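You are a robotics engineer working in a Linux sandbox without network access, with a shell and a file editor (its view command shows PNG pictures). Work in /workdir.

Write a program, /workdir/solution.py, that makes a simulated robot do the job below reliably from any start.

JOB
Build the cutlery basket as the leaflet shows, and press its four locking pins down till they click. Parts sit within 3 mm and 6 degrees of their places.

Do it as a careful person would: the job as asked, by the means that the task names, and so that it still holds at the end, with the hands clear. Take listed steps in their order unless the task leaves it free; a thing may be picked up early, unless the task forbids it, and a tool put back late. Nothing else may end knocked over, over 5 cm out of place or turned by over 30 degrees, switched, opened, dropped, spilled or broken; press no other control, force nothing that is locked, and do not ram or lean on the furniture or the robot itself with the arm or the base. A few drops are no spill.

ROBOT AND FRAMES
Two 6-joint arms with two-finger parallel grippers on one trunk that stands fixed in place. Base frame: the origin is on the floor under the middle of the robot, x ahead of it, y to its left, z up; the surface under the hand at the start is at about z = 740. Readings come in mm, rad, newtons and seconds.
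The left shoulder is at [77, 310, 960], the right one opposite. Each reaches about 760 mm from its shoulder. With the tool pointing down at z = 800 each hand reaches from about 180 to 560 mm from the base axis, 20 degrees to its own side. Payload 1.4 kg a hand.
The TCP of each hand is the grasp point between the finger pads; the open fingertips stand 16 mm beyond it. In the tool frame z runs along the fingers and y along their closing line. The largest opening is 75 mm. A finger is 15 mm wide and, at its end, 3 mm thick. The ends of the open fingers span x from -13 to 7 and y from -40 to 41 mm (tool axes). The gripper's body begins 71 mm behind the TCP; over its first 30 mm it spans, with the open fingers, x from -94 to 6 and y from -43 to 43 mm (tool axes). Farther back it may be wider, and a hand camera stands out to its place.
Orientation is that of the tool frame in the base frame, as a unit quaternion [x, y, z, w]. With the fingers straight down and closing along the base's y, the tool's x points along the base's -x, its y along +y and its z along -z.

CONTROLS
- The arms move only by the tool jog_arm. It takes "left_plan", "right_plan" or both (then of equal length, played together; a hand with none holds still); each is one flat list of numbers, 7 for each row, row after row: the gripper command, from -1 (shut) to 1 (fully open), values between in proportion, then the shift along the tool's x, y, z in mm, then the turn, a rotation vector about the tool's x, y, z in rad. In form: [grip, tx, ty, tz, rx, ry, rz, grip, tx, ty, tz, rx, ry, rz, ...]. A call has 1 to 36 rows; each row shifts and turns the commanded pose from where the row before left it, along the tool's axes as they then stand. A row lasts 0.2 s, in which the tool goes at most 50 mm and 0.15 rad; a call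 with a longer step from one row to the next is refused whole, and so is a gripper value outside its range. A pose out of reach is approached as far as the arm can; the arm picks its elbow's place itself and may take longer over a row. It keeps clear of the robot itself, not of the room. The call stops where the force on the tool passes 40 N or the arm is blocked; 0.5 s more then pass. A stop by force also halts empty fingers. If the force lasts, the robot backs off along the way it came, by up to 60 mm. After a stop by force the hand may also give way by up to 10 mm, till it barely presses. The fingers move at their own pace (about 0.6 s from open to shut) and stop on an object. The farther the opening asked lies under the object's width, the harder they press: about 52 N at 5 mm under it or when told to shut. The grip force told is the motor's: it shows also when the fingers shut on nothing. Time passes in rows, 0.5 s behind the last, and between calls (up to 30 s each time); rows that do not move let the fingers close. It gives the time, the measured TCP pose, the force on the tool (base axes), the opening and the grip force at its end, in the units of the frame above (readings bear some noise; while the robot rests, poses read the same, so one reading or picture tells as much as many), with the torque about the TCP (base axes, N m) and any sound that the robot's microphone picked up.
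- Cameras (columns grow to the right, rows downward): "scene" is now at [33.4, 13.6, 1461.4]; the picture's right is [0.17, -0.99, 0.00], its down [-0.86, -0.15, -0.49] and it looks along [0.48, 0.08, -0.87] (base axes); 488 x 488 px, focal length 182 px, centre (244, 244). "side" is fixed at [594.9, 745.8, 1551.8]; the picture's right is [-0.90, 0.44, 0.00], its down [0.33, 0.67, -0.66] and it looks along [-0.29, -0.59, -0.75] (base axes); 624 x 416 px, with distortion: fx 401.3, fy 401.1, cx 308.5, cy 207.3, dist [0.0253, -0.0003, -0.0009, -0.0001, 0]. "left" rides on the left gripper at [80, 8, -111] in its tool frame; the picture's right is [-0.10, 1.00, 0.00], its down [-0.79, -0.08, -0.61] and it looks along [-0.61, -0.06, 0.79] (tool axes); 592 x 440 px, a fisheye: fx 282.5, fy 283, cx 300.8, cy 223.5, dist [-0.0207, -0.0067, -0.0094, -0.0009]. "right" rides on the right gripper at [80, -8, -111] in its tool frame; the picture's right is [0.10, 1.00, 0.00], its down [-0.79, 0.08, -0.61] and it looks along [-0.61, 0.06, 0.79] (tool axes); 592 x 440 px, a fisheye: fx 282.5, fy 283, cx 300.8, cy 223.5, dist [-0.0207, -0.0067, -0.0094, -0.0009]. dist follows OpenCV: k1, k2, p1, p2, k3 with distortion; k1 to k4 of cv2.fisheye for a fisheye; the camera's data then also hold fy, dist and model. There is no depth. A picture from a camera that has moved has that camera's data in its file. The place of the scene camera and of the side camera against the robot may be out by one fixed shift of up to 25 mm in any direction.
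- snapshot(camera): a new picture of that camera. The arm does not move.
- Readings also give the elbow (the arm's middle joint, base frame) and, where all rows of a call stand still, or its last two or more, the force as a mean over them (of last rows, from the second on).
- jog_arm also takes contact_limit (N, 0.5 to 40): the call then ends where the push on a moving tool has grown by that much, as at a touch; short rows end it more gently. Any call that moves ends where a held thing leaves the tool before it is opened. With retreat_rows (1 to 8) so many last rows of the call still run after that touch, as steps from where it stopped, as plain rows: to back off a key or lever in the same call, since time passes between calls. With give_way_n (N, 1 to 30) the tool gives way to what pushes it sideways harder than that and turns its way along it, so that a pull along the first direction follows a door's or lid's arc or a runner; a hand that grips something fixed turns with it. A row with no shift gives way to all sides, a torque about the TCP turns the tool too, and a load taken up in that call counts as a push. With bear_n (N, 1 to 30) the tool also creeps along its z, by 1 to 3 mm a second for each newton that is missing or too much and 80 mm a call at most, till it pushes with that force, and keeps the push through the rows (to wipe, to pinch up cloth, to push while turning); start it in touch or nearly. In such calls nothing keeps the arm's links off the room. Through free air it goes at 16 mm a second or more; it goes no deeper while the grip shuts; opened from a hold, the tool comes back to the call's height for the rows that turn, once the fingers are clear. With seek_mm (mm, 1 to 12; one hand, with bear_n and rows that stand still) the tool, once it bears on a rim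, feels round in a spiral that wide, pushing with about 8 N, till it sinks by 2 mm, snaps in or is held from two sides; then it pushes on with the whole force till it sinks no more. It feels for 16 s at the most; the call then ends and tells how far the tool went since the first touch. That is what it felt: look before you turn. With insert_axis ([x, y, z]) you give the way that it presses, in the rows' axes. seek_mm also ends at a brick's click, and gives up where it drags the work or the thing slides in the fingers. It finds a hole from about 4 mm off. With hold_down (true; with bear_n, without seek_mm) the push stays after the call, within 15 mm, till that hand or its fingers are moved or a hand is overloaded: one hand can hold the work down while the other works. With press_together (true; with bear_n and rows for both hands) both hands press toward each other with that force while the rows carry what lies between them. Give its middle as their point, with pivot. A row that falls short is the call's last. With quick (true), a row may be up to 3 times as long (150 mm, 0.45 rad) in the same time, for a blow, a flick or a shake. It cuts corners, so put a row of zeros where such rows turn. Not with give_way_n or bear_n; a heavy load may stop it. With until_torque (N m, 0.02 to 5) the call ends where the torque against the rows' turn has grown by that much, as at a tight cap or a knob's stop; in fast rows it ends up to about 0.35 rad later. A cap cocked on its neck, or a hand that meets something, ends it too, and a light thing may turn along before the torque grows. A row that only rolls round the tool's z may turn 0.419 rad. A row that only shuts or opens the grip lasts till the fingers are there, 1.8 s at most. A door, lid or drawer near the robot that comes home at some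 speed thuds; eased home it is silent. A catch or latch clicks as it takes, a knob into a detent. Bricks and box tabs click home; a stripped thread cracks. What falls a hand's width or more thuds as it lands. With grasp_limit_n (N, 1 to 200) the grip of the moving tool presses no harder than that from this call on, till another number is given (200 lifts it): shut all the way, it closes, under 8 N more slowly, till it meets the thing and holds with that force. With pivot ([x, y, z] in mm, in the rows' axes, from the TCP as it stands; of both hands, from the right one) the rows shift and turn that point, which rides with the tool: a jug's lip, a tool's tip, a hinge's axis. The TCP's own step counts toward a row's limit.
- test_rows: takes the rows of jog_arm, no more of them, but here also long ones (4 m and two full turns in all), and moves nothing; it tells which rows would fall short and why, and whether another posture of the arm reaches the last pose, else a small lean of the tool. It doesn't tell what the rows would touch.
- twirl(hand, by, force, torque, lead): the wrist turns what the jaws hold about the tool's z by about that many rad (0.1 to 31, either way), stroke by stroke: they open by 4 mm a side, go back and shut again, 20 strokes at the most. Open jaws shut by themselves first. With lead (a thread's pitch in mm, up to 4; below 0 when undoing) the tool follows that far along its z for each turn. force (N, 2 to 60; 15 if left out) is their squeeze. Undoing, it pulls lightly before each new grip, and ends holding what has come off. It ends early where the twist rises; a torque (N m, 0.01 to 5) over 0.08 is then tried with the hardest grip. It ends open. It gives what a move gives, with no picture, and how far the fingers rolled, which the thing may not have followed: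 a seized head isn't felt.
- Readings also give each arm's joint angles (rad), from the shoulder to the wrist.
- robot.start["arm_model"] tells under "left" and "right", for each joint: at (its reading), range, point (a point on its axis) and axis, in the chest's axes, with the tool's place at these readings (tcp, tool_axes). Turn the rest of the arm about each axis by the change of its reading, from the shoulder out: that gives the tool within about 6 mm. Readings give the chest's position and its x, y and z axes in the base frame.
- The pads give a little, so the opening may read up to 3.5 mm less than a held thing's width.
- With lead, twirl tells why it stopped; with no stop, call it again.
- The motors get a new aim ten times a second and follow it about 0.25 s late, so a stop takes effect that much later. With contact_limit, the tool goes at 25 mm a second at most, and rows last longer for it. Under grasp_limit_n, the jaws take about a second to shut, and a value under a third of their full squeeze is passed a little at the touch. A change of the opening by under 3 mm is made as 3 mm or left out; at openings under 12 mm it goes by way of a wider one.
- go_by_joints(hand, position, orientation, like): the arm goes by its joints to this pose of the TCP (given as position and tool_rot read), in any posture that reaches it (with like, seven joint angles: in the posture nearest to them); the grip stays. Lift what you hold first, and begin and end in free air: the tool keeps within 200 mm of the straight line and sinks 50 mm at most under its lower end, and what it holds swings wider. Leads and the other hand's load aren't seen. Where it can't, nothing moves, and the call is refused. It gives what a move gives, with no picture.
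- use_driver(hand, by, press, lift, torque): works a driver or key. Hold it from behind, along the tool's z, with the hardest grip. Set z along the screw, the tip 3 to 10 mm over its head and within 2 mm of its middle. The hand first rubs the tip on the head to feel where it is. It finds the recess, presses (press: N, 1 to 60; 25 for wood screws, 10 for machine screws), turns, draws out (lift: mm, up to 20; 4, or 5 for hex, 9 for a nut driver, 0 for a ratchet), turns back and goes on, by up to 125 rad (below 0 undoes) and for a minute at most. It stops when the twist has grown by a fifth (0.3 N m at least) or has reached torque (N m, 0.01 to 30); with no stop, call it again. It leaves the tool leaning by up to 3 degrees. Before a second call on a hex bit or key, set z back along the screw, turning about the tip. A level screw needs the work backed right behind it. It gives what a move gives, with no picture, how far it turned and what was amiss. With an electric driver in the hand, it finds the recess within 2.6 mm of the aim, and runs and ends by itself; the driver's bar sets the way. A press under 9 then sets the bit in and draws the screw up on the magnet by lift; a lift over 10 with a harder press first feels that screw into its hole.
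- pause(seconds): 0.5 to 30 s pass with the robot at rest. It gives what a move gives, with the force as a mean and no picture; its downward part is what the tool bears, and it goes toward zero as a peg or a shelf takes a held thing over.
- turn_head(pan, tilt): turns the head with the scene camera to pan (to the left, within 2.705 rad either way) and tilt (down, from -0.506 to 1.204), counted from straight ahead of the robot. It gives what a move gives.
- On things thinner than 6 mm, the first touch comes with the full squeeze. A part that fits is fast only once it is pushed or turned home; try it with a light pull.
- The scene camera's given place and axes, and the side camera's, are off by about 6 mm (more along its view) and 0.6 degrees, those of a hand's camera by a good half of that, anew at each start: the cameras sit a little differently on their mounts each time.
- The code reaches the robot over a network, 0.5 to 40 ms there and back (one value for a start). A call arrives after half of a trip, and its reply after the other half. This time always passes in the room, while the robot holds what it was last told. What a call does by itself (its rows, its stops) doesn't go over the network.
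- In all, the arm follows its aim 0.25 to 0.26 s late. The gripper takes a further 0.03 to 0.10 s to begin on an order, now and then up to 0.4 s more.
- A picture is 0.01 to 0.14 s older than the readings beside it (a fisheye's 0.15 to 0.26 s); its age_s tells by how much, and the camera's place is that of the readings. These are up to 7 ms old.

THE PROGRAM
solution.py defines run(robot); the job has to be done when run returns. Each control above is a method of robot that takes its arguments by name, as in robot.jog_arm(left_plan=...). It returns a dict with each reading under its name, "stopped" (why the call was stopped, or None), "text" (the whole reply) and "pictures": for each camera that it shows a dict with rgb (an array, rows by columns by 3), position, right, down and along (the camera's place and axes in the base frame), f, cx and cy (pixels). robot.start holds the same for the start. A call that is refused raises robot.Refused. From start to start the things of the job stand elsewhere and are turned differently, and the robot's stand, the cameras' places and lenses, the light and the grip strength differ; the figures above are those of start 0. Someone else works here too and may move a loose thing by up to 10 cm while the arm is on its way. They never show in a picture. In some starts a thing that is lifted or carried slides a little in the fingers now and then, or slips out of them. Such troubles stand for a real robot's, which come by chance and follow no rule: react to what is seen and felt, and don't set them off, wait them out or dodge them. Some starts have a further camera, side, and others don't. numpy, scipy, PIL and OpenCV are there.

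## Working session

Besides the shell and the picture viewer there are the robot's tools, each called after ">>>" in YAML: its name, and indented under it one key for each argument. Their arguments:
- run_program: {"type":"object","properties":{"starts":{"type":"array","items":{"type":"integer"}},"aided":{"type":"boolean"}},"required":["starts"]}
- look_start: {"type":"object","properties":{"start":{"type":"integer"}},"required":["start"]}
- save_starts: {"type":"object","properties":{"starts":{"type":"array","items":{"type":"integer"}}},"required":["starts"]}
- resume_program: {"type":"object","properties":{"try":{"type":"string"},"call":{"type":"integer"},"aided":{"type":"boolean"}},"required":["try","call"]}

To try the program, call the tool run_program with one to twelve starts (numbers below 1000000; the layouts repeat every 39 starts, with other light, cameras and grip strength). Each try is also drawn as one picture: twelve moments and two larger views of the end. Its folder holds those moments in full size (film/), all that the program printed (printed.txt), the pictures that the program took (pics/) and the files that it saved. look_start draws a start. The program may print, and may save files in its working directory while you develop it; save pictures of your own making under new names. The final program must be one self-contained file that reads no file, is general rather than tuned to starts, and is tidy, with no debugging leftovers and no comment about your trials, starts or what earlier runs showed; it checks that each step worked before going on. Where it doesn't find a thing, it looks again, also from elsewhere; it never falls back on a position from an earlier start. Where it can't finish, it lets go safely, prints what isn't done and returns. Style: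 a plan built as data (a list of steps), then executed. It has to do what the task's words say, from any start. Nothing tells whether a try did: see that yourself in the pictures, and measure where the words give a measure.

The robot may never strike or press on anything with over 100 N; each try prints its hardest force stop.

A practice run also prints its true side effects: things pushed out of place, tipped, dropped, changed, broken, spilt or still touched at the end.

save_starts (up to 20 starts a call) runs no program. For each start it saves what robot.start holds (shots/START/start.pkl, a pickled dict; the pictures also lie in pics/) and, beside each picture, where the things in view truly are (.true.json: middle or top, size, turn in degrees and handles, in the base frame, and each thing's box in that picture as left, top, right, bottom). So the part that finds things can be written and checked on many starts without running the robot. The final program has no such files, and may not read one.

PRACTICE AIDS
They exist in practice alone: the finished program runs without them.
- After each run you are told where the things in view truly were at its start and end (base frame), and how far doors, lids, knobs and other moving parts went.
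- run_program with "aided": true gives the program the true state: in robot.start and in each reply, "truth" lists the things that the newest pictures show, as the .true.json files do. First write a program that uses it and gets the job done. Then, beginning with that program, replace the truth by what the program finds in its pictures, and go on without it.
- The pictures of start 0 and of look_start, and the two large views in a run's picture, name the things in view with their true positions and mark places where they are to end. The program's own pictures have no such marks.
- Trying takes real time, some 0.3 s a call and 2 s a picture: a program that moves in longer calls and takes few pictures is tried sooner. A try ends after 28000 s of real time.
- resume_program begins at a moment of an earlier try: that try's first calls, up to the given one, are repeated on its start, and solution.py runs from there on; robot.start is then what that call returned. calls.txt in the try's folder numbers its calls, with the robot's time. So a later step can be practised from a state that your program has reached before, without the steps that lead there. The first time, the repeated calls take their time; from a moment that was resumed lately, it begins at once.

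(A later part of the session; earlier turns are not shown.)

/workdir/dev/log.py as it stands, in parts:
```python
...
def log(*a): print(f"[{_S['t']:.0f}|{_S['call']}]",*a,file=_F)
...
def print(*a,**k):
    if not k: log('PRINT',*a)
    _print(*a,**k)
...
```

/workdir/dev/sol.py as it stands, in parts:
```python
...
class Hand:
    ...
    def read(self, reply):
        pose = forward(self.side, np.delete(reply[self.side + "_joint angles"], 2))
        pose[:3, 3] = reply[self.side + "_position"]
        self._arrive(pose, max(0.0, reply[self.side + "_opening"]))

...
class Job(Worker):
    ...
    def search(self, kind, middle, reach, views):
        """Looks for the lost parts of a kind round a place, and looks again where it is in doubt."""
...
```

```bash
cd /workdir/runs; python3 - <<'E'
import re,glob
for f in sorted(glob.glob('02[0-7]_*/log.txt')):
    if '104' in f: continue
    L=open(f).read().split('\n')
    for i,l in enumerate(L):
        if 'PRESS pin' in l and float(l.split()[-1])>22:
            print(f[:13],l)
            for m in L[i+1:i+16]:
                if 'PRESS' in m: break
                if re.search('stance|push|TEXT|run 5|PRINT',m): print('     ',m[:110])
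                elif ' rel ' in m: print('      ',m[m.index(' rel '):][:100])
E
n=$(grep -n "FIT pin" 027_start104/log.txt | sed -n 2p | cut -d: -f1); tail -n +$n 027_start104/log.txt | head -34 | tail -18 | cut -c1-200
```

```text
020_start21/l [1166|667] PRESS pin [ 522.  -124.8  814.4] 26.4
      [1166|667]   stance right [0.35, 0.2, -0.91] [ 4.   0.  15.5]
        rel [-0.4  0.3 26.4] sd [0.3 0.2 0.1]  t-e [-0.   0.2 -0.9] tilt 0
      [1192|676]   push 9 [ 523.1 -124.2  911.4] F [0.3 0.5 7.6]
      [1194|678]   push 9 [ 521.  -126.8  898.8] F [ 0.6 -0.1  8.3]
      [1196|679]   TEXT heard: snap
      [1197|680]   push 0 [ 522.7 -126.2  886.2] F [-1.8 -0.3  2.8]
        rel [-0.3  0.3 -2.5] sd [0.4 0.4 0.6]  t-e [-0.5 -0.   0.9] tilt 0
020_start21/l [1201|683] PRESS pin [522.2  57.1 837. ] 48.7
      [1201|683]   stance left [0.51, -0.29, -0.81] [ 4.   0.  15.5]
        rel [ 0.2 -0.  48.7] sd [0.2 0.2 0.1]  t-e [-1.2 -0.4 -0.7] tilt 2
      [1222|691]   push 9 [522.9  52.3 925.2] F [ 0.2 -0.8  9.9]
      [1224|693]   push 9 [522.3  54.5 925.7] F [ 0.5 -1.9  9.1]
      [1227|695]   push 0 [531.3  47.9 918.8] F [-0.9  0.   2.3]
        rel [ 0.5 -0.  38.6] sd [0.3 0.3 0.5]  t-e [-1.3  1.4  0.5] tilt 1
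      [1231|698] PRINT Setback: a pin hasn't clicked
020_start21/l [1234|702] PRESS pin [522.7  56.1 827. ] 38.6
      [1234|702]   stance left [0.51, -0.29, -0.81] [ 4.   0.  15.5]
        rel [ 0.6 -0.1 38.2] sd [0.3 0.3 0.4]  t-e [-1.7  1.6  0.9] tilt 1
      [1245|708]   push 9 [531.9  49.8 923.5] F [ 0.6 -0.9 13.1]
      [1248|710]   push 9 [529.1  53.2 903.3] F [ 2.6 -1.9  7.7]
      [1251|712]   push 0 [538.3  48.1 899.2] F [ 3.8 -2.4  0.8]
        rel [ 0.6 -0.1 18.4] sd [0.4 0.4 3. ]  t-e [-2.   0.6 19.7] tilt 1
      [1254|715] PRINT Setback: the pin isn't where it was
        rel [ 0.6 -0.1 18.4] sd [0.4 0.4 3. ]  t-e [-2.   0.6 19.6] tilt 1
020_start21/l [1266|723] PRESS pin [521.3  55.1 826.9] 38.5
      [1266|723]   stance left [0.51, -0.29, -0.81] [ 4.   0.  15.5]
        rel [ 1.6 -2.4 38.1] sd [0.7 0.4 0.3]  t-e [-2.4  1.6 -0. ] tilt 1
      [1280|729]   push 9 [527.2  54.2 924.2] F [ 0.6  0.4 11.3]
      [1283|731]   push 0 [534.7  49.2 925. ] F [-0.8 -0.1  5.5]
        rel [ 2.  -2.1 37.8] sd [0.7 0.5 0.5]  t-e [-2.9  1.9  1.3] tilt 1
      [1286|734] PRINT Setback: a pin hasn't clicked
020_start21/l [1290|738] PRESS pin [523.1  55.3 826.2] 37.8
      [1290|738]   stance left [0.51, -0.29, -0.81] [ 4.   0.  15.5]
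        rel [ 2.3 -2.1 37.3] sd [0.6 0.4 0.4]  t-e [-3.2  2.   1.8] tilt 1
      [1300|744]   push 9 [527.7  53.8 924.9] F [ 0.1 -0.8 11.1]
      [1303|746]   push 9 [529.7  51.3 904.1] F [ 3.  -1.8  6.8]
      [1306|748]   push 0 [537.   50.  903.8] F [ 3.3 -2.1  2.1]
        rel [ 2.3 -2.1 19.4] sd [0.7 0.5 3. ]  t-e [-3.1  1.8 18.7] tilt 0
      [1310|751] PRINT Setback: the pin isn't where it was
        rel [ 2.3 -2.1 19.4] sd [0.7 0.5 3. ]  t-e [-2.1  1.8 19.8] tilt 0
020_start21/l [1322|759] PRESS pin [521.1  56.6 825. ] 36.7
      [1322|759]   stance left [0.51, -0.29, -0.81] [ 4.   0.  15.5]
        rel [ 0.5 -1.1 37.2] sd [0.8 0.6 0.4]  t-e [-2.1  1.4  2. ] tilt 0
      [1335|765]   push 9 [529.5  54.4 924.2] F [-1.  -1.  11.7]
      [1338|767]   push 9 [530.9  51.8 902.5] F [ 3.4 -2.3  7.3]
      [1342|769]   push 0 [536.7  50.9 903.8] F [ 1.8 -1.1  0.6]
        rel [ 0.4 -1.1 18.2] sd [0.9 0.7 3. ]  t-e [-3.1  1.4 20. ] tilt 0
      [1345|772] PRINT Setback: the pin isn't where it was
020_start21/l [1357|780] PRESS pin [523.6  56.1 825.5] 37.3
      [1357|780]   stance left [0.51, -0.29, -0.81] [ 4.   0.  15.5]
        rel [ 2.8 -1.6 37.2] sd [0.8 0.5 0.4]  t-e [-2.9  2.3  2. ] tilt 1
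      [1373|787]   push 9 [528.7  53.3 923.7] F [ 1.3 -0.4 10.7]
      [1376|789]   push 9 [529.6  51.8 908.7] F [0.8 0.2 8.6]
      [1379|791]   push 14 [531.7  52.6 905.2] F [ 2.7 -0.8 14.4]
      [1381|792]   TEXT stops so far: 1
      [1381|792]   TEXT stopped in row 6 (left hand): the arm was blocked (hand on something outside); the commanded
      [1381|792] PRINT Setback: the left arm was stopped in row 6 (left hand): the arm was blocked (hand on somethin
      [1382|793]   TEXT stops so far: 1
      [1383|794]   TEXT stops so far: 1
020_start21/l [1386|797] PRESS pin [522.1  54.9 825.4] 37.2
      [1386|797]   stance left [0.51, -0.29, -0.81] [ 4.   0.  15.5]
      [1388|798]   TEXT stops so far: 1
        rel [ 2.8 -1.6 37.3] sd [0.8 0.5 0.4]  t-e [ -2.8   2.3 -16.1] tilt 1
      [1388|799] PRINT Setback: the pin isn't where it was
      [1388|799] PRINT Not done: press pin 2 of 4 till it clicks; press pin 3 of 4 till it clicks; press pin 4 of 4 
      [1394|800]   TEXT stops so far: 1
      [1394|800] PRINT 1393.9 275 2643
020_start25/l [1063|597] PRESS pin [488.3  84.7 827.1] 38.2
      [1063|597]   stance left [0.35, -0.2, -0.91] [ 4.   0.  15.5]
        rel [-0.3 -0.6 38.2] sd [0.2 0.2 0.1]  t-e [-1.5  1.  -1. ] tilt 0
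      [1084|606]   push 9 [493.4  81.5 922.8] F [-0.4  1.  12.1]
      [1087|608]   push 9 [483.8  85.9 900.1] F [-0.1  0.6  8.3]
      [1089|609]   TEXT heard: snap
      [1090|610]   push 0 [485.8  84.8 888. ] F [1.6 1.5 2.2]
        rel [-0.4 -0.8 -2. ] sd [0.4 0.3 0.6]  t-e [-0.7  0.8  0.2] tilt 0
020_start25/l [1093|613] PRESS pin [ 486.9 -166.9  816.5] 28.5
      [1093|613]   stance right [0.18, 0.1, -0.98] [ 4.   0.  15.5]
        rel [ 0.5 -0.3 28.5] sd [0.3 0.2 0.1]  t-e [-0.2  0.5 -0.5] tilt 0
      [1111|620]   push 9 [ 484.9 -168.2  913.2] F [1.2 0.9 8.2]
      [1114|622]   push 9 [ 484.5 -169.4  894. ] F [-0.8 -0.6  8.5]
      [1115|623]   TEXT heard: snap
      [1116|624]   push 0 [ 485.6 -167.7  886.8] F [0.3 0.8 7.3]
        rel [ 0.4 -0.2 -2.4] sd [0.4 0.4 0.8]  t-e [-0.1  0.3  1.5] tilt 0
020_start25/l [1120|627] PRESS pin [304.1  84.8 837.8] 48.7
      [1120|627]   stance left [0.18, -0.1, -0.98] [ 4.   0.  15.5]
        rel [-0.8  1.1 48.7] sd [0.2 0.2 0.1]  t-e [ 1.7  0.4 -0.7] tilt 3
      [1140|635]   push 9 [302.5  81.5 927.3] F [ 0.9  0.  10. ]
      [1142|637]   push 9 [302.5  82.8 926.6] F [ 0.1 -0.8 10.2]
      [1144|639]   push 14 [298.5  86.1 901.6] F [-0.2  0.2  9.5]
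      [1147|641]   push 14 [301.   85.9 902. ] F [-0.3  0.2  4.1]
      [1149|642]   TEXT heard: snap
      [1150|643]   push 0 [300.3  83.9 887.1] F [0.7 2.4 9. ]
        rel [-0.3  0.9 -2.9] sd [0.3 0.3 0.7]  t-e [0.5 0.9 0.9] tilt 1
020_start25/l [1154|646] PRESS pin [ 304.5 -168.4  825.8] 37.6
      [1154|646]   stance right [0.0, 0.0, -1.0] [-1.   0.  15.5]
        rel [-0.6 -0.3 37.6] sd [0.3 0.3 0.2]  t-e [ 0.5  0.7 -0.8] tilt 0
      [1171|653]   push 9 [ 303.7 -167.   915.8] F [-0.4  0.2  8.7]
      [1173|655]   push 9 [ 305.5 -169.4  905.5] F [-0.7  0.5  7.9]
      [1175|656]   TEXT heard: snap
      [1176|657]   push 0 [ 303.5 -167.3  888.6] F [-0.7  0.1  3.7]
        rel [-0.7 -0.5  0.5] sd [0.4 0.4 0.9]  t-e [0.2 0.6 0.3] tilt 0
        rel [-0.7 -0.5  0.6] sd [0.4 0.4 0.9]  t-e [0.3 0.5 0.2] tilt 0
        rel [-0.6 -0.6  0.5] sd [0.4 0.4 0.4]  t-e [0.2 0.4 0.2] tilt 0
      [1198|666] PRINT The basket is built and its four pins are locked.
      [1198|666] PRINT 1197.8 231 2236
020_start27/l [998|589] PRESS pin [ 505.3 -103.4  829.8] 41.6
      [998|589]   stance right [0.35, 0.2, -0.91] [ 4.   0.  15.5]
      [1007|590]   TEXT stops so far: 1
      [1010|591]   TEXT stops so far: 1
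        rel [ 0.1  0.7 41.5] sd [0.2 0.2 0.1]  t-e [-0.9 -0.  -0.4] tilt 1
      [1012|593]   TEXT stops so far: 1
      [1014|594]   TEXT stops so far: 1
      [1017|595]   TEXT stops so far: 1
      [1020|596]   TEXT stops so far: 1
      [1021|597]   TEXT stops so far: 1
      [1021|597]   push 9 [ 502.4 -104.6  927.3] F [ 0.1 -0.7  7.3]
      [1023|598]   TEXT stops so far: 1
020_start27/l [1036|608] PRESS pin [502.9 149.3 832. ] 42.9
      [1036|608]   stance left [0.35, -0.2, -0.91] [ 4.   0.  15.5]
      [1041|609]   TEXT stops so far: 1
      [1046|610]   TEXT stops so far: 1
        rel [-0.3  0.6 42.9] sd [0.2 0.2 0.1]  t-e [ 0.1 -0.3 -0.6] tilt 1
      [1047|612]   TEXT stops so far: 1
      [1050|613]   TEXT stops so far: 1
      [1052|614]   TEXT stops so far: 1
      [1055|615]   TEXT stops so far: 1
      [1056|616]   TEXT stops so far: 1
      [1056|616]   push 9 [501.6 147.3 926.9] F [ 1.4 -0.4  9.2]
      [1058|617]   TEXT stops so far: 1
020_start27/l [1069|627] PRESS pin [ 321.4 -105.3  831.3] 42.8
      [1069|627]   stance right [0.18, 0.1, -0.98] [ 4.   0.  15.5]
      [1074|628]   TEXT stops so far: 1
      [1078|629]   TEXT stops so far: 1
        rel [ 0.7 -0.4 42.7] sd [0.2 0.3 0.2]  t-e [ 0.8  1.6 -1.9] tilt 1
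      [1080|631]   TEXT stops so far: 1
      [1082|632]   TEXT stops so far: 1
      [1084|633]   TEXT stops so far: 1
      [1087|634]   TEXT stops so far: 1
      [1088|635]   TEXT stops so far: 1
      [1088|635]   push 9 [ 320.  -105.5  926.5] F [-0.8 -1.2 11.9]
      [1090|636]   TEXT stops so far: 1
020_start27/l [1100|644] PRESS pin [320.  148.2 838.4] 49.1
      [1100|644]   stance left [0.18, -0.1, -0.98] [ 4.   0.  15.5]
      [1104|645]   TEXT stops so far: 1
      [1109|646]   TEXT stops so far: 1
        rel [ 0.2 -0.4 49.1] sd [0.3 0.3 0.3]  t-e [  1.6   1.9 -13.1] tilt 0
      [1109|647] PRINT Setback: the pin isn't where it was
      [1110|648]   TEXT stops so far: 1
      [1111|649]   TEXT stops so far: 1
      [1112|650]   TEXT stops so far: 1
      [1112|651]   TEXT stops so far: 1
      [1115|652]   TEXT stops so far: 1
        rel [ 0.2 -0.4 49.1] sd [0.3 0.3 0.3]  t-e [  1.6   1.9 -13.1] tilt 0
      [1118|654]   TEXT stops so far: 1
020_start27/l [1118|655] PRESS pin [320.3 149.2 822.8] 33.6
      [1118|655]   stance left [0.0, -0.0, -1.0] [-1.   0.  15.5]
      [1122|656]   TEXT stops so far: 1
        rel [-0.8 -0.9 34. ] sd [0.8 0.6 0.6]  t-e [0.8 0.5 2.1] tilt 1
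      [1123|658]   TEXT stops so far: 1
      [1126|659]   TEXT stops so far: 1
      [1128|660]   TEXT stops so far: 1
      [1131|661]   TEXT stops so far: 1
      [1132|662]   TEXT stops so far: 1
      [1132|662]   push 9 [320.6 148.1 914.1] F [0.3 0.8 8.7]
      [1133|663]   TEXT stops so far: 1
      [1134|664]   TEXT stops so far: 1
020_start29/l [1122|634] PRESS pin [494.5 122.9 836. ] 48.4
      [1122|634]   stance left [0.35, -0.2, -0.91] [ 4.   0.  15.5]
        rel [ 0.1  0.5 48.4] sd [0.2 0.2 0.1]  t-e [ -0.1   0.6 -11.4] tilt 0
      [1132|637] PRINT Setback: the pin isn't where it was
        rel [ 0.1  0.5 48.4] sd [0.2 0.2 0.1]  t-e [ -0.1   0.7 -11.5] tilt 0
        rel [ 0.1  0.5 48.4] sd [0.2 0.2 0.1]  t-e [ -0.1   0.7 -11.5] tilt 0
020_start29/l [1144|645] PRESS pin [492.9 122.7 823.5] 35.7
      [1144|645]   stance left [0.35, -0.2, -0.91] [ 4.   0.  15.5]
        rel [-0.8  0.6 35.1] sd [0.6 0.6 0.4]  t-e [-0.3 -0.1  1.8] tilt 0
      [1157|651]   push 9 [497.7 118.8 914.3] F [-0.1 -0.3  9.4]
      [1159|653]   push 9 [492.8 121.5 898.5] F [ 0.1 -0.7  8. ]
      [1161|654]   TEXT heard: snap
      [1162|655]   push 0 [494.9 120.3 886.1] F [-1.7  0.2  7.8]
        rel [-0.7  0.7 -2.8] sd [0.7 0.6 0.6]  t-e [-0.6  0.2  1.7] tilt 1
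020_start29/l [1165|658] PRESS pin [492.4 -59.8 829.9] 42.4
      [1165|658]   stance right [0.35, 0.2, -0.91] [ 4.   0.  15.5]
        rel [ 0.1  0.3 42.4] sd [0.2 0.2 0.1]  t-e [-0.5  0.6 -0.1] tilt 1
      [1186|666]   push 9 [491.8 -61.4 926. ] F [ 1.6  1.2 10.5]
      [1188|668]   push 9 [500.8 -59.2 923.1] F [ 1.   0.2 15.6]
      [1191|670]   push 9 [492.8 -59.8 904.1] F [0.1 0.  9.3]
      [1194|672]   push 9 [495.4 -60.6 889.9] F [3.1 1.1 7.7]
      [1195|673]   TEXT heard: snap
      [1197|674]   push 0 [496.2 -58.3 886. ] F [0.  0.2 7.2]
        rel [ 0.4  0.4 -1.4] sd [0.3 0.3 0.6]  t-e [-0.1 -0.2  0.6] tilt 0
020_start29/l [1200|677] PRESS pin [241.5 124.3 817.9] 29.0
      [1200|677]   stance left [0.0, -0.0, -1.0] [-1.   0.  15.5]
        rel [-0.1 -0.3 29. ] sd [0.2 0.2 0.1]  t-e [ 0.1  0.8 -1.2] tilt 0
      [1220|685]   push 9 [241.5 124.6 908.5] F [0.  0.  8.7]
      [1222|687]   push 9 [241.2 123.3 898.9] F [ 0.5 -0.4  8.1]
      [1224|688]   TEXT heard: snap
      [1225|689]   push 0 [241.6 124.6 886.6] F [ 1.  -0.5  7.9]
        rel [-0.  -0.3 -2. ] sd [0.4 0.4 0.9]  t-e [ 0.4  0.8 -0.2] tilt 0
020_start29/l [1228|692] PRESS pin [241.4 -58.5 829.9] 41.4
      [1228|692]   stance right [0.1, 0.18, -0.98] [ 4.   0.  15.5]
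        rel [ 0.2 -0.7 41.4] sd [0.3 0.3 0.2]  t-e [  0.2   2.6 -13.2] tilt 0
      [1238|695] PRINT Setback: the pin isn't where it was
        rel [ 0.2 -0.7 41.4] sd [0.3 0.3 0.2]  t-e [  0.2   2.6 -13.2] tilt 0
        rel [ 0.2 -0.7 41.4] sd [0.3 0.3 0.2]  t-e [  0.2   2.6 -13.2] tilt 0
020_start29/l [1248|703] PRESS pin [243.1 -59.  816. ] 27.6
      [1248|703]   stance right [0.1, 0.18, -0.98] [ 4.   0.  15.5]
        rel [ 1.7 -1.1 27.6] sd [0.6 0.8 0.4]  t-e [-0.8  0.7  0.6] tilt 0
      [1263|710]   push 9 [239.7 -59.8 905.3] F [-0.1 -0.7  8.8]
      [1265|712]   push 9 [240.6 -60.  897. ] F [0.9 1.5 7.6]
      [1267|713]   TEXT heard: snap
      [1268|714]   push 0 [239.9 -58.8 887.3] F [ 0.2 -0.4  8.5]
        rel [ 1.8 -1.4 -2.4] sd [0.7 0.8 0.8]  t-e [-0.8  1.   0.6] tilt 1
        rel [ 1.5 -1.6 -1.1] sd [0.6 0.8 0.6]  t-e [-0.5  1.8 -0.6] tilt 1
        rel [ 1.4 -1.7 -0.9] sd [0.6 0.8 0.3]  t-e [-0.3  1.6 -0.8] tilt 1
      [1290|723] PRINT The basket is built and its four pins are locked.
020_start33/l [974|563] PRESS pin [ 426.5 -138.5  829.8] 41.6
      [974|563]   stance right [0.18, 0.1, -0.98] [ 4.   0.  15.5]
        rel [ 0.3  0.6 41.6] sd [0.2 0.2 0.1]  t-e [-0.2 -0.3 -0.7] tilt 1
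      [994|571]   push 9 [ 428.7 -139.7  924.2] F [ 1.3  0.2 14.6]
      [997|573]   push 9 [ 424.7 -141.1  911.1] F [ 0.1 -1.2  9.2]
      [1000|575]   push 9 [ 424.6 -140.6  895.8] F [ 0.4 -0.9  8.6]
      [1001|576]   TEXT heard: snap
      [1002|577]   push 0 [ 425.2 -139.9  886.3] F [-0.2 -0.9  7.1]
        rel [ 0.3  0.8 -1.3] sd [0.3 0.3 0.7]  t-e [-0.6 -0.7  0.1] tilt 1
020_start33/l [1006|580] PRESS pin [424.9 114.9 832.7] 43.6
      [1006|580]   stance left [0.18, -0.1, -0.98] [ 4.   0.  15.5]
        rel [-0.6  0.2 43.5] sd [0.2 0.1 0.1]  t-e [ 1.5 -1.2 -1.5] tilt 0
      [1025|588]   push 9 [422.8 113.5 927.2] F [ 0.8 -0.5  7.5]
      [1028|590]   push 9 [423.7 114.5 909.6] F [-0.3 -0.7  8.2]
      [1030|592]   push 9 [423.9 112.4 906.6] F [ 1.4 -1.3  7.7]
      [1032|594]   push 9 [424.5 113.8 887.2] F [0.9 0.4 8.7]
      [1034|595]   TEXT heard: snap
      [1035|596]   push 0 [424.6 112.8 887.5] F [ 2.2 -0.4  1.6]
        rel [-0.6  0.1 -2.4] sd [0.3 0.3 0.8]  t-e [ 1.4 -1.3  0.3] tilt 1
020_start33/l [1038|599] PRESS pin [ 243.4 -140.3  829.9] 41.9
      [1038|599]   stance right [0.0, 0.0, -1.0] [-1.   0.  15.5]
        rel [ 0.4  0.  42. ] sd [0.2 0.3 0.2]  t-e [-0.   1.7 -1. ] tilt 1
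      [1058|607]   push 9 [ 241.1 -141.6  925.3] F [ 0.9 -0.2 11.3]
      [1061|609]   push 9 [ 241.7 -141.2  908.2] F [0.3 0.6 7.5]
      [1064|611]   push 9 [ 241.1 -141.1  891.5] F [-0.2 -0.2  7.4]
      [1065|612]   TEXT heard: snap
      [1066|613]   push 0 [ 241.7 -141.4  886.2] F [-0.2  1.5  9.6]
        rel [0.3 0.2 0.7] sd [0.4 0.4 0.9]  t-e [ 0.1  1.4 -1.7] tilt 1
020_start33/l [1069|616] PRESS pin [242.3 113.5 838.1] 49.2
< truncated lines 246-446 >
...93] PRESS pin [490.3 124.3 815.4] 27.8
      [1819|1093]   stance left [0.18, -0.1, -0.98]
        rel [-0.2 -0.6 22.6] sd [0.3 0.3 0.7]  t-e [-1.8  0.6  4. ] tilt 0
      [1838|1100]   run 5 [-0.1 -1.1 -9.7] 
      [1839|1101]   push 9 [489.4 126.3 908.9] F [1.  0.2 8.4]
      [1842|1103]   push 9 [489.6 124.8 889.7] F [0.  0.  8.6]
      [1843|1104]   TEXT heard: snap
      [1844|1105]   push 0 [490.9 123.8 888.4] F [ 1.1 -0.6  3.3]
        rel [-0.4 -0.3 -2.9] sd [0.4 0.4 0.9]  t-e [-0.6 -0.2  1.5] tilt 1
024_start69/l [1194|695] PRESS pin [497.  192.7 813.5] 24.8
      [1194|695]   stance left [0.41, 0.0, -0.91]
        rel [-0.4  0.4 22.2] sd [0.4 0.3 0.5]  t-e [-1.9 -0.7  2.3] tilt 0
      [1213|702]   run 5 [-2.9  0.1 -7.4] 
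      [1214|703]   push 9 [495.5 193.9 901.2] F [0.4 0.4 8.7]
      [1216|705]   push 9 [495.6 193.5 891.6] F [ 1.  -0.9  7.8]
      [1218|706]   TEXT heard: snap
      [1219|707]   push 0 [498.  192.3 890. ] F [-1.7  1.   8.1]
        rel [-0.4  0.4 -3.1] sd [0.5 0.4 0.7]  t-e [-1.8 -0.6  1.7] tilt 0
024_start71/l [1546|959] PRESS pin [470.9 164.2 829. ] 39.5
      [1546|959]   stance left [0.18, -0.1, -0.98]
        rel [ 0.2 -0.3 35.6] sd [0.4 0.3 0.7]  t-e [-0.3 -0.3  3.5] tilt 0
      [1564|966]   run 5 [ 1.4 -1.  -8.1] 
      [1566|967]   push 9 [470.1 163.9 927.4] F [0.5 0.4 9.9]
      [1568|969]   push 9 [467.3 165.  903.9] F [-0.8  1.1  9.5]
      [1571|971]   push 9 [469.  165.4 892.1] F [ 2.1 -0.2  8. ]
      [1572|972]   TEXT heard: snap
      [1574|973]   push 0 [470.6 163.8 887.3] F [-2.8  1.7  4.2]
        rel [ 0.2 -0.1 -3.6] sd [0.5 0.4 0.9]  t-e [ 0.3 -0.4  1.7] tilt 0
024_start74/l [985|571] PRESS pin [487.6  56.1 814.8] 25.5
      [985|571]   stance left [0.35, -0.2, -0.91]
        rel [-0.  -0.4 21.9] sd [0.4 0.3 0.6]  t-e [-0.9  0.5  2.3] tilt 0
      [1003|578]   run 5 [-4.4  1.9 -6.8] 
      [1005|579]   push 9 [489.2  54.  907.7] F [-0.5 -0.1  9. ]
      [1007|581]   push 9 [487.   55.  891.4] F [0.4 0.3 8.7]
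      [1008|582]   TEXT heard: snap
      [1010|583]   push 0 [489.   53.5 891.2] F [ 1.9 -0.4  1.6]
        rel [ 0.1 -0.2 -2.2] sd [0.5 0.4 0.7]  t-e [ 0.5 -0.2  0.3] tilt 1
025_start79/l [1285|727] PRESS pin [522.7  83.6 828.4] 39.7
      [1285|727]   stance left [0.35, -0.2, -0.91]
        rel [ 1.2  0.6 35.1] sd [0.4 0.3 0.6]  t-e [-2.1  0.3  3.1] tilt 0
      [1302|733]   run 5 [-0.9  1.1 -9.6] 
      [1303|734]   push 9 [524.5  80.2 928.2] F [ 0.7 -1.4 11.3]
      [1306|736]   push 9 [519.4  83.9 900.6] F [-1.3  0.1  8.7]
      [1308|737]   TEXT heard: snap
      [1309|738]   push 0 [522.4  82.3 889.6] F [ 0.  -1.   4.1]
        rel [ 0.9  0.6 -2.6] sd [0.5 0.4 0.7]  t-e [-0.3 -0.6  0.7] tilt 0
025_start81/l [967|569] PRESS pin [487.7  62.9 814.3] 25.0
      [967|569]   stance left [0.35, -0.2, -0.91]
        rel [-0.3 -0.1 21.7] sd [0.4 0.4 0.6]  t-e [-0.5  0.7  2.3] tilt 0
      [986|576]   run 5 [-5.5  3.1 -6.8] 
      [987|577]   push 9 [487.9  60.9 904.6] F [-0.8  0.3  9.5]
      [988|578]   TEXT heard: snap
      [990|579]   push 0 [489.5  62.3 890.5] F [-0.5 -0.5  3.4]
        rel [-0.3  0.  -3.2] sd [0.5 0.5 0.7]  t-e [-0.2  0.5  2.2] tilt 0
025_start82/l [1580|947] PRESS pin [455.1 179.7 828.2] 39.5
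      [1580|947]   stance left [0.18, -0.1, -0.98]
        rel [ 0.1  0.3 36.1] sd [0.3 0.3 1. ]  t-e [-0.9 -0.   3.4] tilt 0
      [1600|954]   run 5 [-0.5 -1.1 -7. ] 
      [1601|955]   push 9 [453.  181.9 920.7] F [-1.3  0.4 11.1]
      [1604|957]   push 9 [450.3 181.3 903.2] F [ 0.8 -0.7 10.3]
      [1605|958]   TEXT heard: snap
      [1606|959]   push 0 [452.2 180.1 888.1] F [-0.5  0.3  7.8]
        rel [ 0.1  0.4 -2.7] sd [0.4 0.4 0.9]  t-e [-0.3 -0.4  2.2] tilt 1
025_start83/l [1088|626] PRESS pin [472.  124.7 828.1] 39.5
      [1088|626]   stance left [0.35, -0.2, -0.91]
        rel [-0.1  0.2 36.2] sd [0.4 0.3 0.5]  t-e [-1.9  1.4  2.1] tilt 0
      [1105|632]   run 5 [-3.   1.7 -7.8] 
      [1106|633]   push 9 [480.1 119.  928.7] F [ 0.3  0.2 15.1]
      [1110|635]   push 14 [480.8 120.6 926.4] F [-2.2  0.5 21.7]
      [1112|637]   push 19 [478.2 121.9 920.2] F [-1.8 -0.4 24.5]
      [1115|639]   push 19 [476.9 119.9 919.9] F [-1.3  0.7 24.7]
      [1118|641]   TEXT heard: snap
      [1118|641]   push 24 [467.4 129.4 885. ] F [ 2.4 -1.3 21.4]
      [1122|643]   push 0 [474.  121.7 901.5] F [ 1.1  0.4 -0.7]
        rel [-0.3  0.2 -3.1] sd [0.5 0.4 0.7]  t-e [-0.6  0.8  1.3] tilt 1
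025_start84/l [1249|753] PRESS pin [538.4  73.  815.4] 26.7
      [1249|753]   stance left [0.51, -0.29, -0.81]
        rel [ 0.7  0.2 25.2] sd [0.4 0.3 0.6]  t-e [-1.9  1.1  1.2] tilt 0
      [1265|759]   run 5 [-2.4  1.8 -5.5] 
      [1266|760]   push 9 [539.2  71.6 907.7] F [-0.9  0.1  8.3]
      [1269|762]   push 9 [536.4  72.  895.1] F [-0.1 -0.3  7.9]
      [1270|763]   TEXT heard: snap
      [1272|764]   push 0 [540.2  71.7 890.6] F [-1.5  0.6  7.7]
        rel [ 0.7  0.2 -2. ] sd [0.5 0.4 0.7]  t-e [-1.2  0.7  0.4] tilt 0
025_start85/l [1149|651] PRESS pin [486.3 147.5 811.4] 22.4
      [1149|651]   stance left [0.18, -0.1, -0.98]
        rel [-0.2  0.5 18.3] sd [0.4 0.4 0.7]  t-e [-0.5 -0.5  2.7] tilt 0
      [1168|658]   run 5 [ 1.2 -1.2 -8.5] 
      [1170|659]   push 9 [484.5 148.7 908.6] F [0.4 0.2 8.1]
      [1172|660]   TEXT heard: snap
      [1173|661]   push 0 [485.2 147.8 888.1] F [0.8 0.6 6.4]
        rel [-0.3  0.3 -2.9] sd [0.5 0.5 0.8]  t-e [ 0.4 -1.   1.9] tilt 1
025_start86/l [1012|571] PRESS pin [291.3 192.2 813.6] 24.8
      [1012|571]   stance left [0.0, -0.0, -1.0]
        rel [ 0.   0.1 24.4] sd [0.4 0.4 1.1]  t-e [-0.5 -0.4 -0.1] tilt 0
      [1031|578]   run 5 [ 0.5 -0.4 -4.4] 
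      [1032|579]   push 9 [290.8 192.8 905.8] F [-0.6 -0.7  9. ]
      [1034|581]   push 9 [290.5 192.1 893.7] F [-0.1 -0.5  8.9]
      [1036|582]   TEXT heard: snap
      [1037|583]   push 0 [291.  193.6 886.7] F [0.3 0.3 9.1]
        rel [ 0.1  0.1 -0.6] sd [0.5 0.5 1.1]  t-e [-0.4 -0.8 -1. ] tilt 0
025_start87/l [1217|675] PRESS pin [554.4 107.8 821.8] 32.9
      [1217|675]   stance left [0.51, -0.29, -0.81]
        rel [ 0.5 -0.4 29.5] sd [0.4 0.3 0.4]  t-e [-2.1  1.6  1.5] tilt 0
      [1234|681]   run 5 [-4.9  2.5 -8.2] 
      [1235|682]   push 9 [558.5 104.6 916.6] F [-0.6  0.3 11.1]
      [1238|684]   push 9 [554.1 106.5 895.2] F [ 1.6 -0.5  8.1]
      [1239|685]   TEXT heard: snap
      [1241|686]   push 0 [557.  103.9 892.4] F [-1.7  0.7  5.9]
        rel [ 0.4 -0.2 -2.5] sd [0.5 0.4 0.7]  t-e [-1.4  1.3  0.4] tilt 0
025_start89/l [1050|622] PRESS pin [546.2 136.6 811.7] 23.0
      [1050|622]   stance left [0.35, -0.2, -0.91]
        rel [-0.2  0.4 19.9] sd [0.4 0.4 0.5]  t-e [-1.1  0.7  2.4] tilt 0
      [1072|630]   run 5 [ 1.8  0.5 -8.1] 
      [1073|631]   push 9 [542.4 135.5 908.9] F [ 0.6 -0.5  8.4]
      [1075|632]   TEXT heard: snap
      [1076|633]   push 0 [544.3 136.1 889.5] F [-1.1 -0.4  4.5]
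        rel [-0.2  0.3 -1.9] sd [0.5 0.5 0.9]  t-e [-0.3  0.1  0.2] tilt 0
026_start91/l [1190|722] PRESS pin [259.3 168.7 827.7] 38.8
      [1190|722]   stance left [0.18, -0.1, -0.98]
        rel [-0.6 -0.3 37.2] sd [0.3 0.3 0.9]  t-e [-0.4  0.1  0.8] tilt 0
      [1209|729]   run 5 [ 0.  -0.1 -4.9] 
      [1210|730]   push 9 [254.5 172.5 920.2] F [-0.6 -0.1 10.8]
      [1213|732]   push 9 [255.5 172.6 908.7] F [ 0.5 -0.1 10.2]
      [1216|734]   push 9 [256.6 170.5 892.8] F [0.8 0.5 9.4]
      [1217|735]   TEXT heard: snap
      [1218|736]   push 0 [259.7 170.8 887.5] F [ 0.3 -0.5  9.1]
        rel [-0.5 -0.3 -2.1] sd [0.4 0.4 0.9]  t-e [-0.3 -0.3  0.3] tilt 1
026_start93/l [1096|652] PRESS pin [499.  147.6 819.7] 30.0
      [1096|652]   stance left [0.18, -0.1, -0.98]
        rel [-0.2  0.3 24.9] sd [0.3 0.3 0.8]  t-e [-1. -0.  4.] tilt 0
      [1112|658]   run 5 [ 0.5 -0.3 -9.7] 
      [1113|659]   push 9 [498.3 147.5 913.3] F [ 0.4 -0.9  8.6]
      [1116|661]   push 9 [497.6 147.2 892.5] F [0.4 0.  9. ]
      [1117|662]   TEXT heard: snap
      [1118|663]   push 0 [498.9 146.7 889.5] F [ 1.3 -0.1  2.1]
        rel [-0.3  0.1 -2.9] sd [0.5 0.4 0.9]  t-e [ 0.3 -0.8  0.9] tilt 1
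026_start94/l [1174|699] PRESS pin [514.   39.7 816.6] 27.5
      [1174|699]   stance left [0.35, -0.2, -0.91]
        rel [ 0.1 -0.3 24.2] sd [0.4 0.4 0.6]  t-e [-2.1  0.7  1.8] tilt 0
      [1190|705]   run 5 [-0.9  1.3 -8.4] 
      [1191|706]   push 9 [514.9  37.5 915.4] F [ 1.8 -0.4  8.3]
      [1194|708]   push 9 [514.3  37.5 894.8] F [0.2 0.2 8.5]
      [1195|709]   TEXT heard: snap
      [1196|710]   push 0 [517.   37.4 891.2] F [ 1.1 -0.7  1.4]
        rel [ 0.2 -0.2 -2.5] sd [0.5 0.5 0.7]  t-e [-0.8 -0.2  0.5] tilt 1
026_start96/l [1248|728] PRESS pin [ 318.  -219.5  828. ] 39.6
      [1248|728]   stance right [0.18, 0.1, -0.98]
        rel [-0.2 -0.1 39.3] sd [0.4 0.4 0.9]  t-e [0.9 0.4 1.5] tilt 1
      [1264|734]   run 5 [-1.8 -0.5 -5.6] 
      [1265|735]   push 9 [ 315.4 -219.2  925.8] F [ 0.6  0.5 10.1]
      [1268|737]   push 9 [ 313.7 -219.4  909.6] F [-0.8  0.2  9.5]
      [1271|739]   push 9 [ 314.3 -218.5  894.1] F [-0.1  0.4  8.6]
      [1272|740]   TEXT heard: snap
      [1273|741]   push 0 [ 316.  -219.4  888.1] F [-0.2 -1.1 10.2]
        rel [-0.4 -0.1 -2.6] sd [0.5 0.5 0.9]  t-e [0.5 0.6 1.4] tilt 1
        rel [-0.4 -0.1 -2.6] sd [0.5 0.5 0.9]  t-e [0.5 0.7 1.3] tilt 1
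        rel [-0.4 -0.1 -2.6] sd [0.5 0.5 0.9]  t-e [0.5 0.6 1.4] tilt 1
      [1296|750] PRINT The basket is built and its four pins are locked.
026_start97/l [968|579] PRESS pin [522.1  10.6 815.8] 27.8
      [968|579]   stance left [0.51, -0.29, -0.81]
        rel [-0.9  0.1 25.6] sd [0.4 0.3 0.7]  t-e [-0.7  1.7  1.2] tilt 0
      [994|587]   run 5 [-3.2  1.7 -5.8] 
      [996|588]   push 9 [524.1   9.8 907.1] F [0.  1.1 9.5]
      [998|590]   push 9 [523.3  11.8 892.7] F [0.2 0.1 8.2]
      [1000|591]   TEXT heard: snap
      [1001|592]   push 0 [525.1   8.8 891.3] F [0.4 0.7 1.2]
        rel [-1.   0.  -1.9] sd [0.5 0.4 0.6]  t-e [-0.   1.8  0.7] tilt 0
026_start99/l [1012|600] PRESS pin [524.8  39.7 815.7] 26.8
      [1012|600]   stance left [0.51, -0.29, -0.81]
        rel [ 0.6  0.4 25.4] sd [0.4 0.3 0.6]  t-e [-1.2  0.7  0.9] tilt 0
      [1029|606]   run 5 [-2.8  1.5 -5.6] 
      [1030|607]   push 9 [528.7  36.4 913.9] F [-0.6  0.5  9.8]
      [1033|609]   push 9 [522.5  38.7 891.8] F [0.8 0.5 8.4]
      [1034|610]   TEXT heard: snap
      [1036|611]   push 0 [525.8  39.2 892.2] F [ 1.3 -0.9  0.2]
        rel [ 0.6  0.4 -1.9] sd [0.5 0.4 0.5]  t-e [-1.1  0.3  0.3] tilt 1
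027_start105/ [954|567] PRESS pin [500.2 134.8 815.6] 26.7
      [954|567]   stance left [0.18, -0.1, -0.98]
        rel [-0.3  0.2 22.3] sd [0.4 0.3 0.7]  t-e [-0.7 -0.3  3.8] tilt 0
      [971|573]   run 5 [ 2.5 -1.6 -9.2] 
      [972|574]   push 9 [499.5 135.4 914.3] F [ 0.4 -0.1  8.9]
      [975|576]   push 9 [495.9 136.9 891.6] F [-1.6  1.  10.1]
      [977|577]   TEXT heard: snap
      [978|578]   push 0 [498.4 134.7 889.2] F [-0.3  0.7  2.2]
        rel [-0.4  0.  -2.9] sd [0.5 0.4 0.8]  t-e [ 0.1 -0.8  1.1] tilt 1
027_start106/ [1075|612] PRESS pin [487.9 135.9 815.4] 26.0
      [1075|612]   stance left [0.18, -0.1, -0.98]
        rel [ 0.2  0.2 22.4] sd [0.4 0.3 0.7]  t-e [-2.   0.2  2.4] tilt 0
      [1095|619]   run 5 [ 0.  -0.  -8.3] 
      [1096|620]   push 9 [487.8 136.4 913.5] F [ 1.4 -0.1  8. ]
      [1099|622]   TEXT heard: snap
      [1099|622]   push 9 [487.1 136.  887.5] F [-0.4  0.1  9.7]
      [1101|624]   push 0 [488.8 135.5 889.8] F [0.8 0.  2.1]
        rel [ 0.2  0.1 -2. ] sd [0.5 0.4 0.8]  t-e [-1.  -0.4 -0.1] tilt 1
027_start107/ [1054|631] PRESS pin [493.3 122.7 811.6] 23.1
      [1054|631]   stance left [0.18, -0.1, -0.98]
        rel [ 0.5  0.5 18.2] sd [0.4 0.4 0.7]  t-e [-1.   0.2  4.3] tilt 0
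      [1074|639]   run 5 [-0.5  0.9 -9.4] 
      [1076|640]   push 9 [494.8 119.4 910.6] F [-0.9  1.   6.7]
      [1078|641]   TEXT heard: snap
      [1079|642]   push 0 [494.6 122.3 888.9] F [-3.7  0.6 -0.1]
        rel [ 0.4  0.7 -3.3] sd [0.5 0.5 0.9]  t-e [-0.7 -0.1  2.8] tilt 1
027_start108/ [1127|637] PRESS pin [494.5 193.4 817.5] 28.5
      [1127|637]   stance left [0.41, 0.0, -0.91]
        rel [-0.5  0.6 26.4] sd [0.4 0.4 0.8]  t-e [-0.4 -0.2  1.1] tilt 0
      [1143|643]   run 5 [-2.5 -0.1 -6.5] 
      [1144|644]   push 9 [492.4 194.2 908.1] F [ 0.7 -0.2  9.6]
      [1146|646]   push 9 [492.8 192.7 895.5] F [0.9 0.6 9.6]
      [1148|647]   TEXT heard: snap
      [1149|648]   push 0 [496.5 193.3 889.9] F [-0.1  0.3  5.7]
        rel [-0.5  0.6 -2.9] sd [0.5 0.5 0.7]  t-e [-0.4 -0.1  1.4] tilt 0
027_start110/ [1291|750] PRESS pin [475.5 161.7 827.8] 38.7
      [1291|750]   stance left [0.18, -0.1, -0.98]
        rel [ 0.1 -0.4 34.7] sd [0.3 0.3 0.7]  t-e [-1.7  1.2  3.5] tilt 0
      [1307|756]   run 5 [ 1.3 -1.5 -9.6] 
      [1308|757]   push 9 [475.  162.  928.1] F [ 0.4 -0.1 10. ]
      [1311|759]   push 9 [471.2 162.1 903.8] F [-0.2  0.9  8.1]
      [1314|761]   TEXT heard: snap
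      [1314|761]   push 9 [471.7 163.1 889.6] F [ 1.1 -0.6  7.7]
      [1316|763]   push 0 [472.4 162.4 888.4] F [-1.5  0.4  8.5]
        rel [ 0.1 -0.4 -2.5] sd [0.4 0.4 0.7]  t-e [-0.7  0.4  0.8] tilt 1
027_start115/ [1067|602] PRESS pin [504.1  90.7 813.1] 24.4
      [1067|602]   stance left [0.35, -0.2, -0.91]
        rel [ 0.2 -0.  22. ] sd [0.4 0.3 0.5]  t-e [-1.7  0.7  1.5] tilt 0
      [1086|609]   run 5 [-3.4  1.  -5.9] 
      [1087|610]   push 9 [502.8  92.1 902.1] F [ 0.4 -0.6  9.9]
      [1090|612]   push 9 [502.7  91.7 891.2] F [0.  0.8 8.3]
      [1091|613]   TEXT heard: snap
      [1092|614]   push 0 [505.9  90.9 889.7] F [0.4 0.4 5.6]
        rel [ 0.2 -0.1 -2.5] sd [0.5 0.4 0.8]  t-e [-1.2  0.5  1. ] tilt 0
[930|536]   push 0 [556.4 124.3 848.2] F [1.2 0.8 0.4]
[933|538]   push 3 [556.4 122.1 839.8] F [3.5 2.6 0.5]
[933|539]   v216 r ba:30/0.78(1.6) pi*:44/0.71 rel [ 2.1 -2.5 50.6] sd [0.7 0.7 0.3] in [74.4  1.5 50.8] t-e [ 0.7  0.8 -2.3] tilt 1
[933|540]   v217 l ba:128/0.60 pi*:23/0.72 rel [ 1.5 -2.  50.5] sd [0.4 0.4 0.3] in [74.1  1.6 51.1] t-e [-0.  -0.8 -2.2] tilt 1
[935|541]   push 0 [556.2 124.9 840.2] F [ 1.4  1.1 -1.1]
[938|543]   push 6 [557.1 125.2 827.1] F [-1.   0.1  7.6]
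[940|544]   TEXT stops so far: 1
[940|544]   TEXT stopped in row 7 (right hand): the arm was blocked; the commanded pose is now the measured one
[942|545]   grip 40 39.6
[944|546] PRINT Setback: the right arm was stopped in row 7 (right hand): the arm was blocked; the commanded pose is now the measured one
[944|547]   grip 40 39.6
[946|549]   grip 32 32.2
[947|550] TAKE pin right cost 2.8 at [ 611.6 -317.6  749.1] tool z [0.62, -0.01, -0.78] phi -40 grip [-6.2  0.  92.7] 40 q [-0.   0.8  1.4  0.3  1.6 -0.1]
[956|553]   v218 r pi:66/0.81 t-e [-0.5  0.1 -1.1] tilt 2
[959|554]   run 0 [ 1.1 -1.8  1.7] 
[959|555]   v219 r raT:152/0.81(1.8) pi:66/0.79 t-e [-0.5  0.  -1.1] tilt 2
[961|556]   run 0 [-0.9  0.5 -2.3] 
[961|557]   v220 r pi:66/0.80 t-e [-0.6  0.1 -1.1] tilt 2
```

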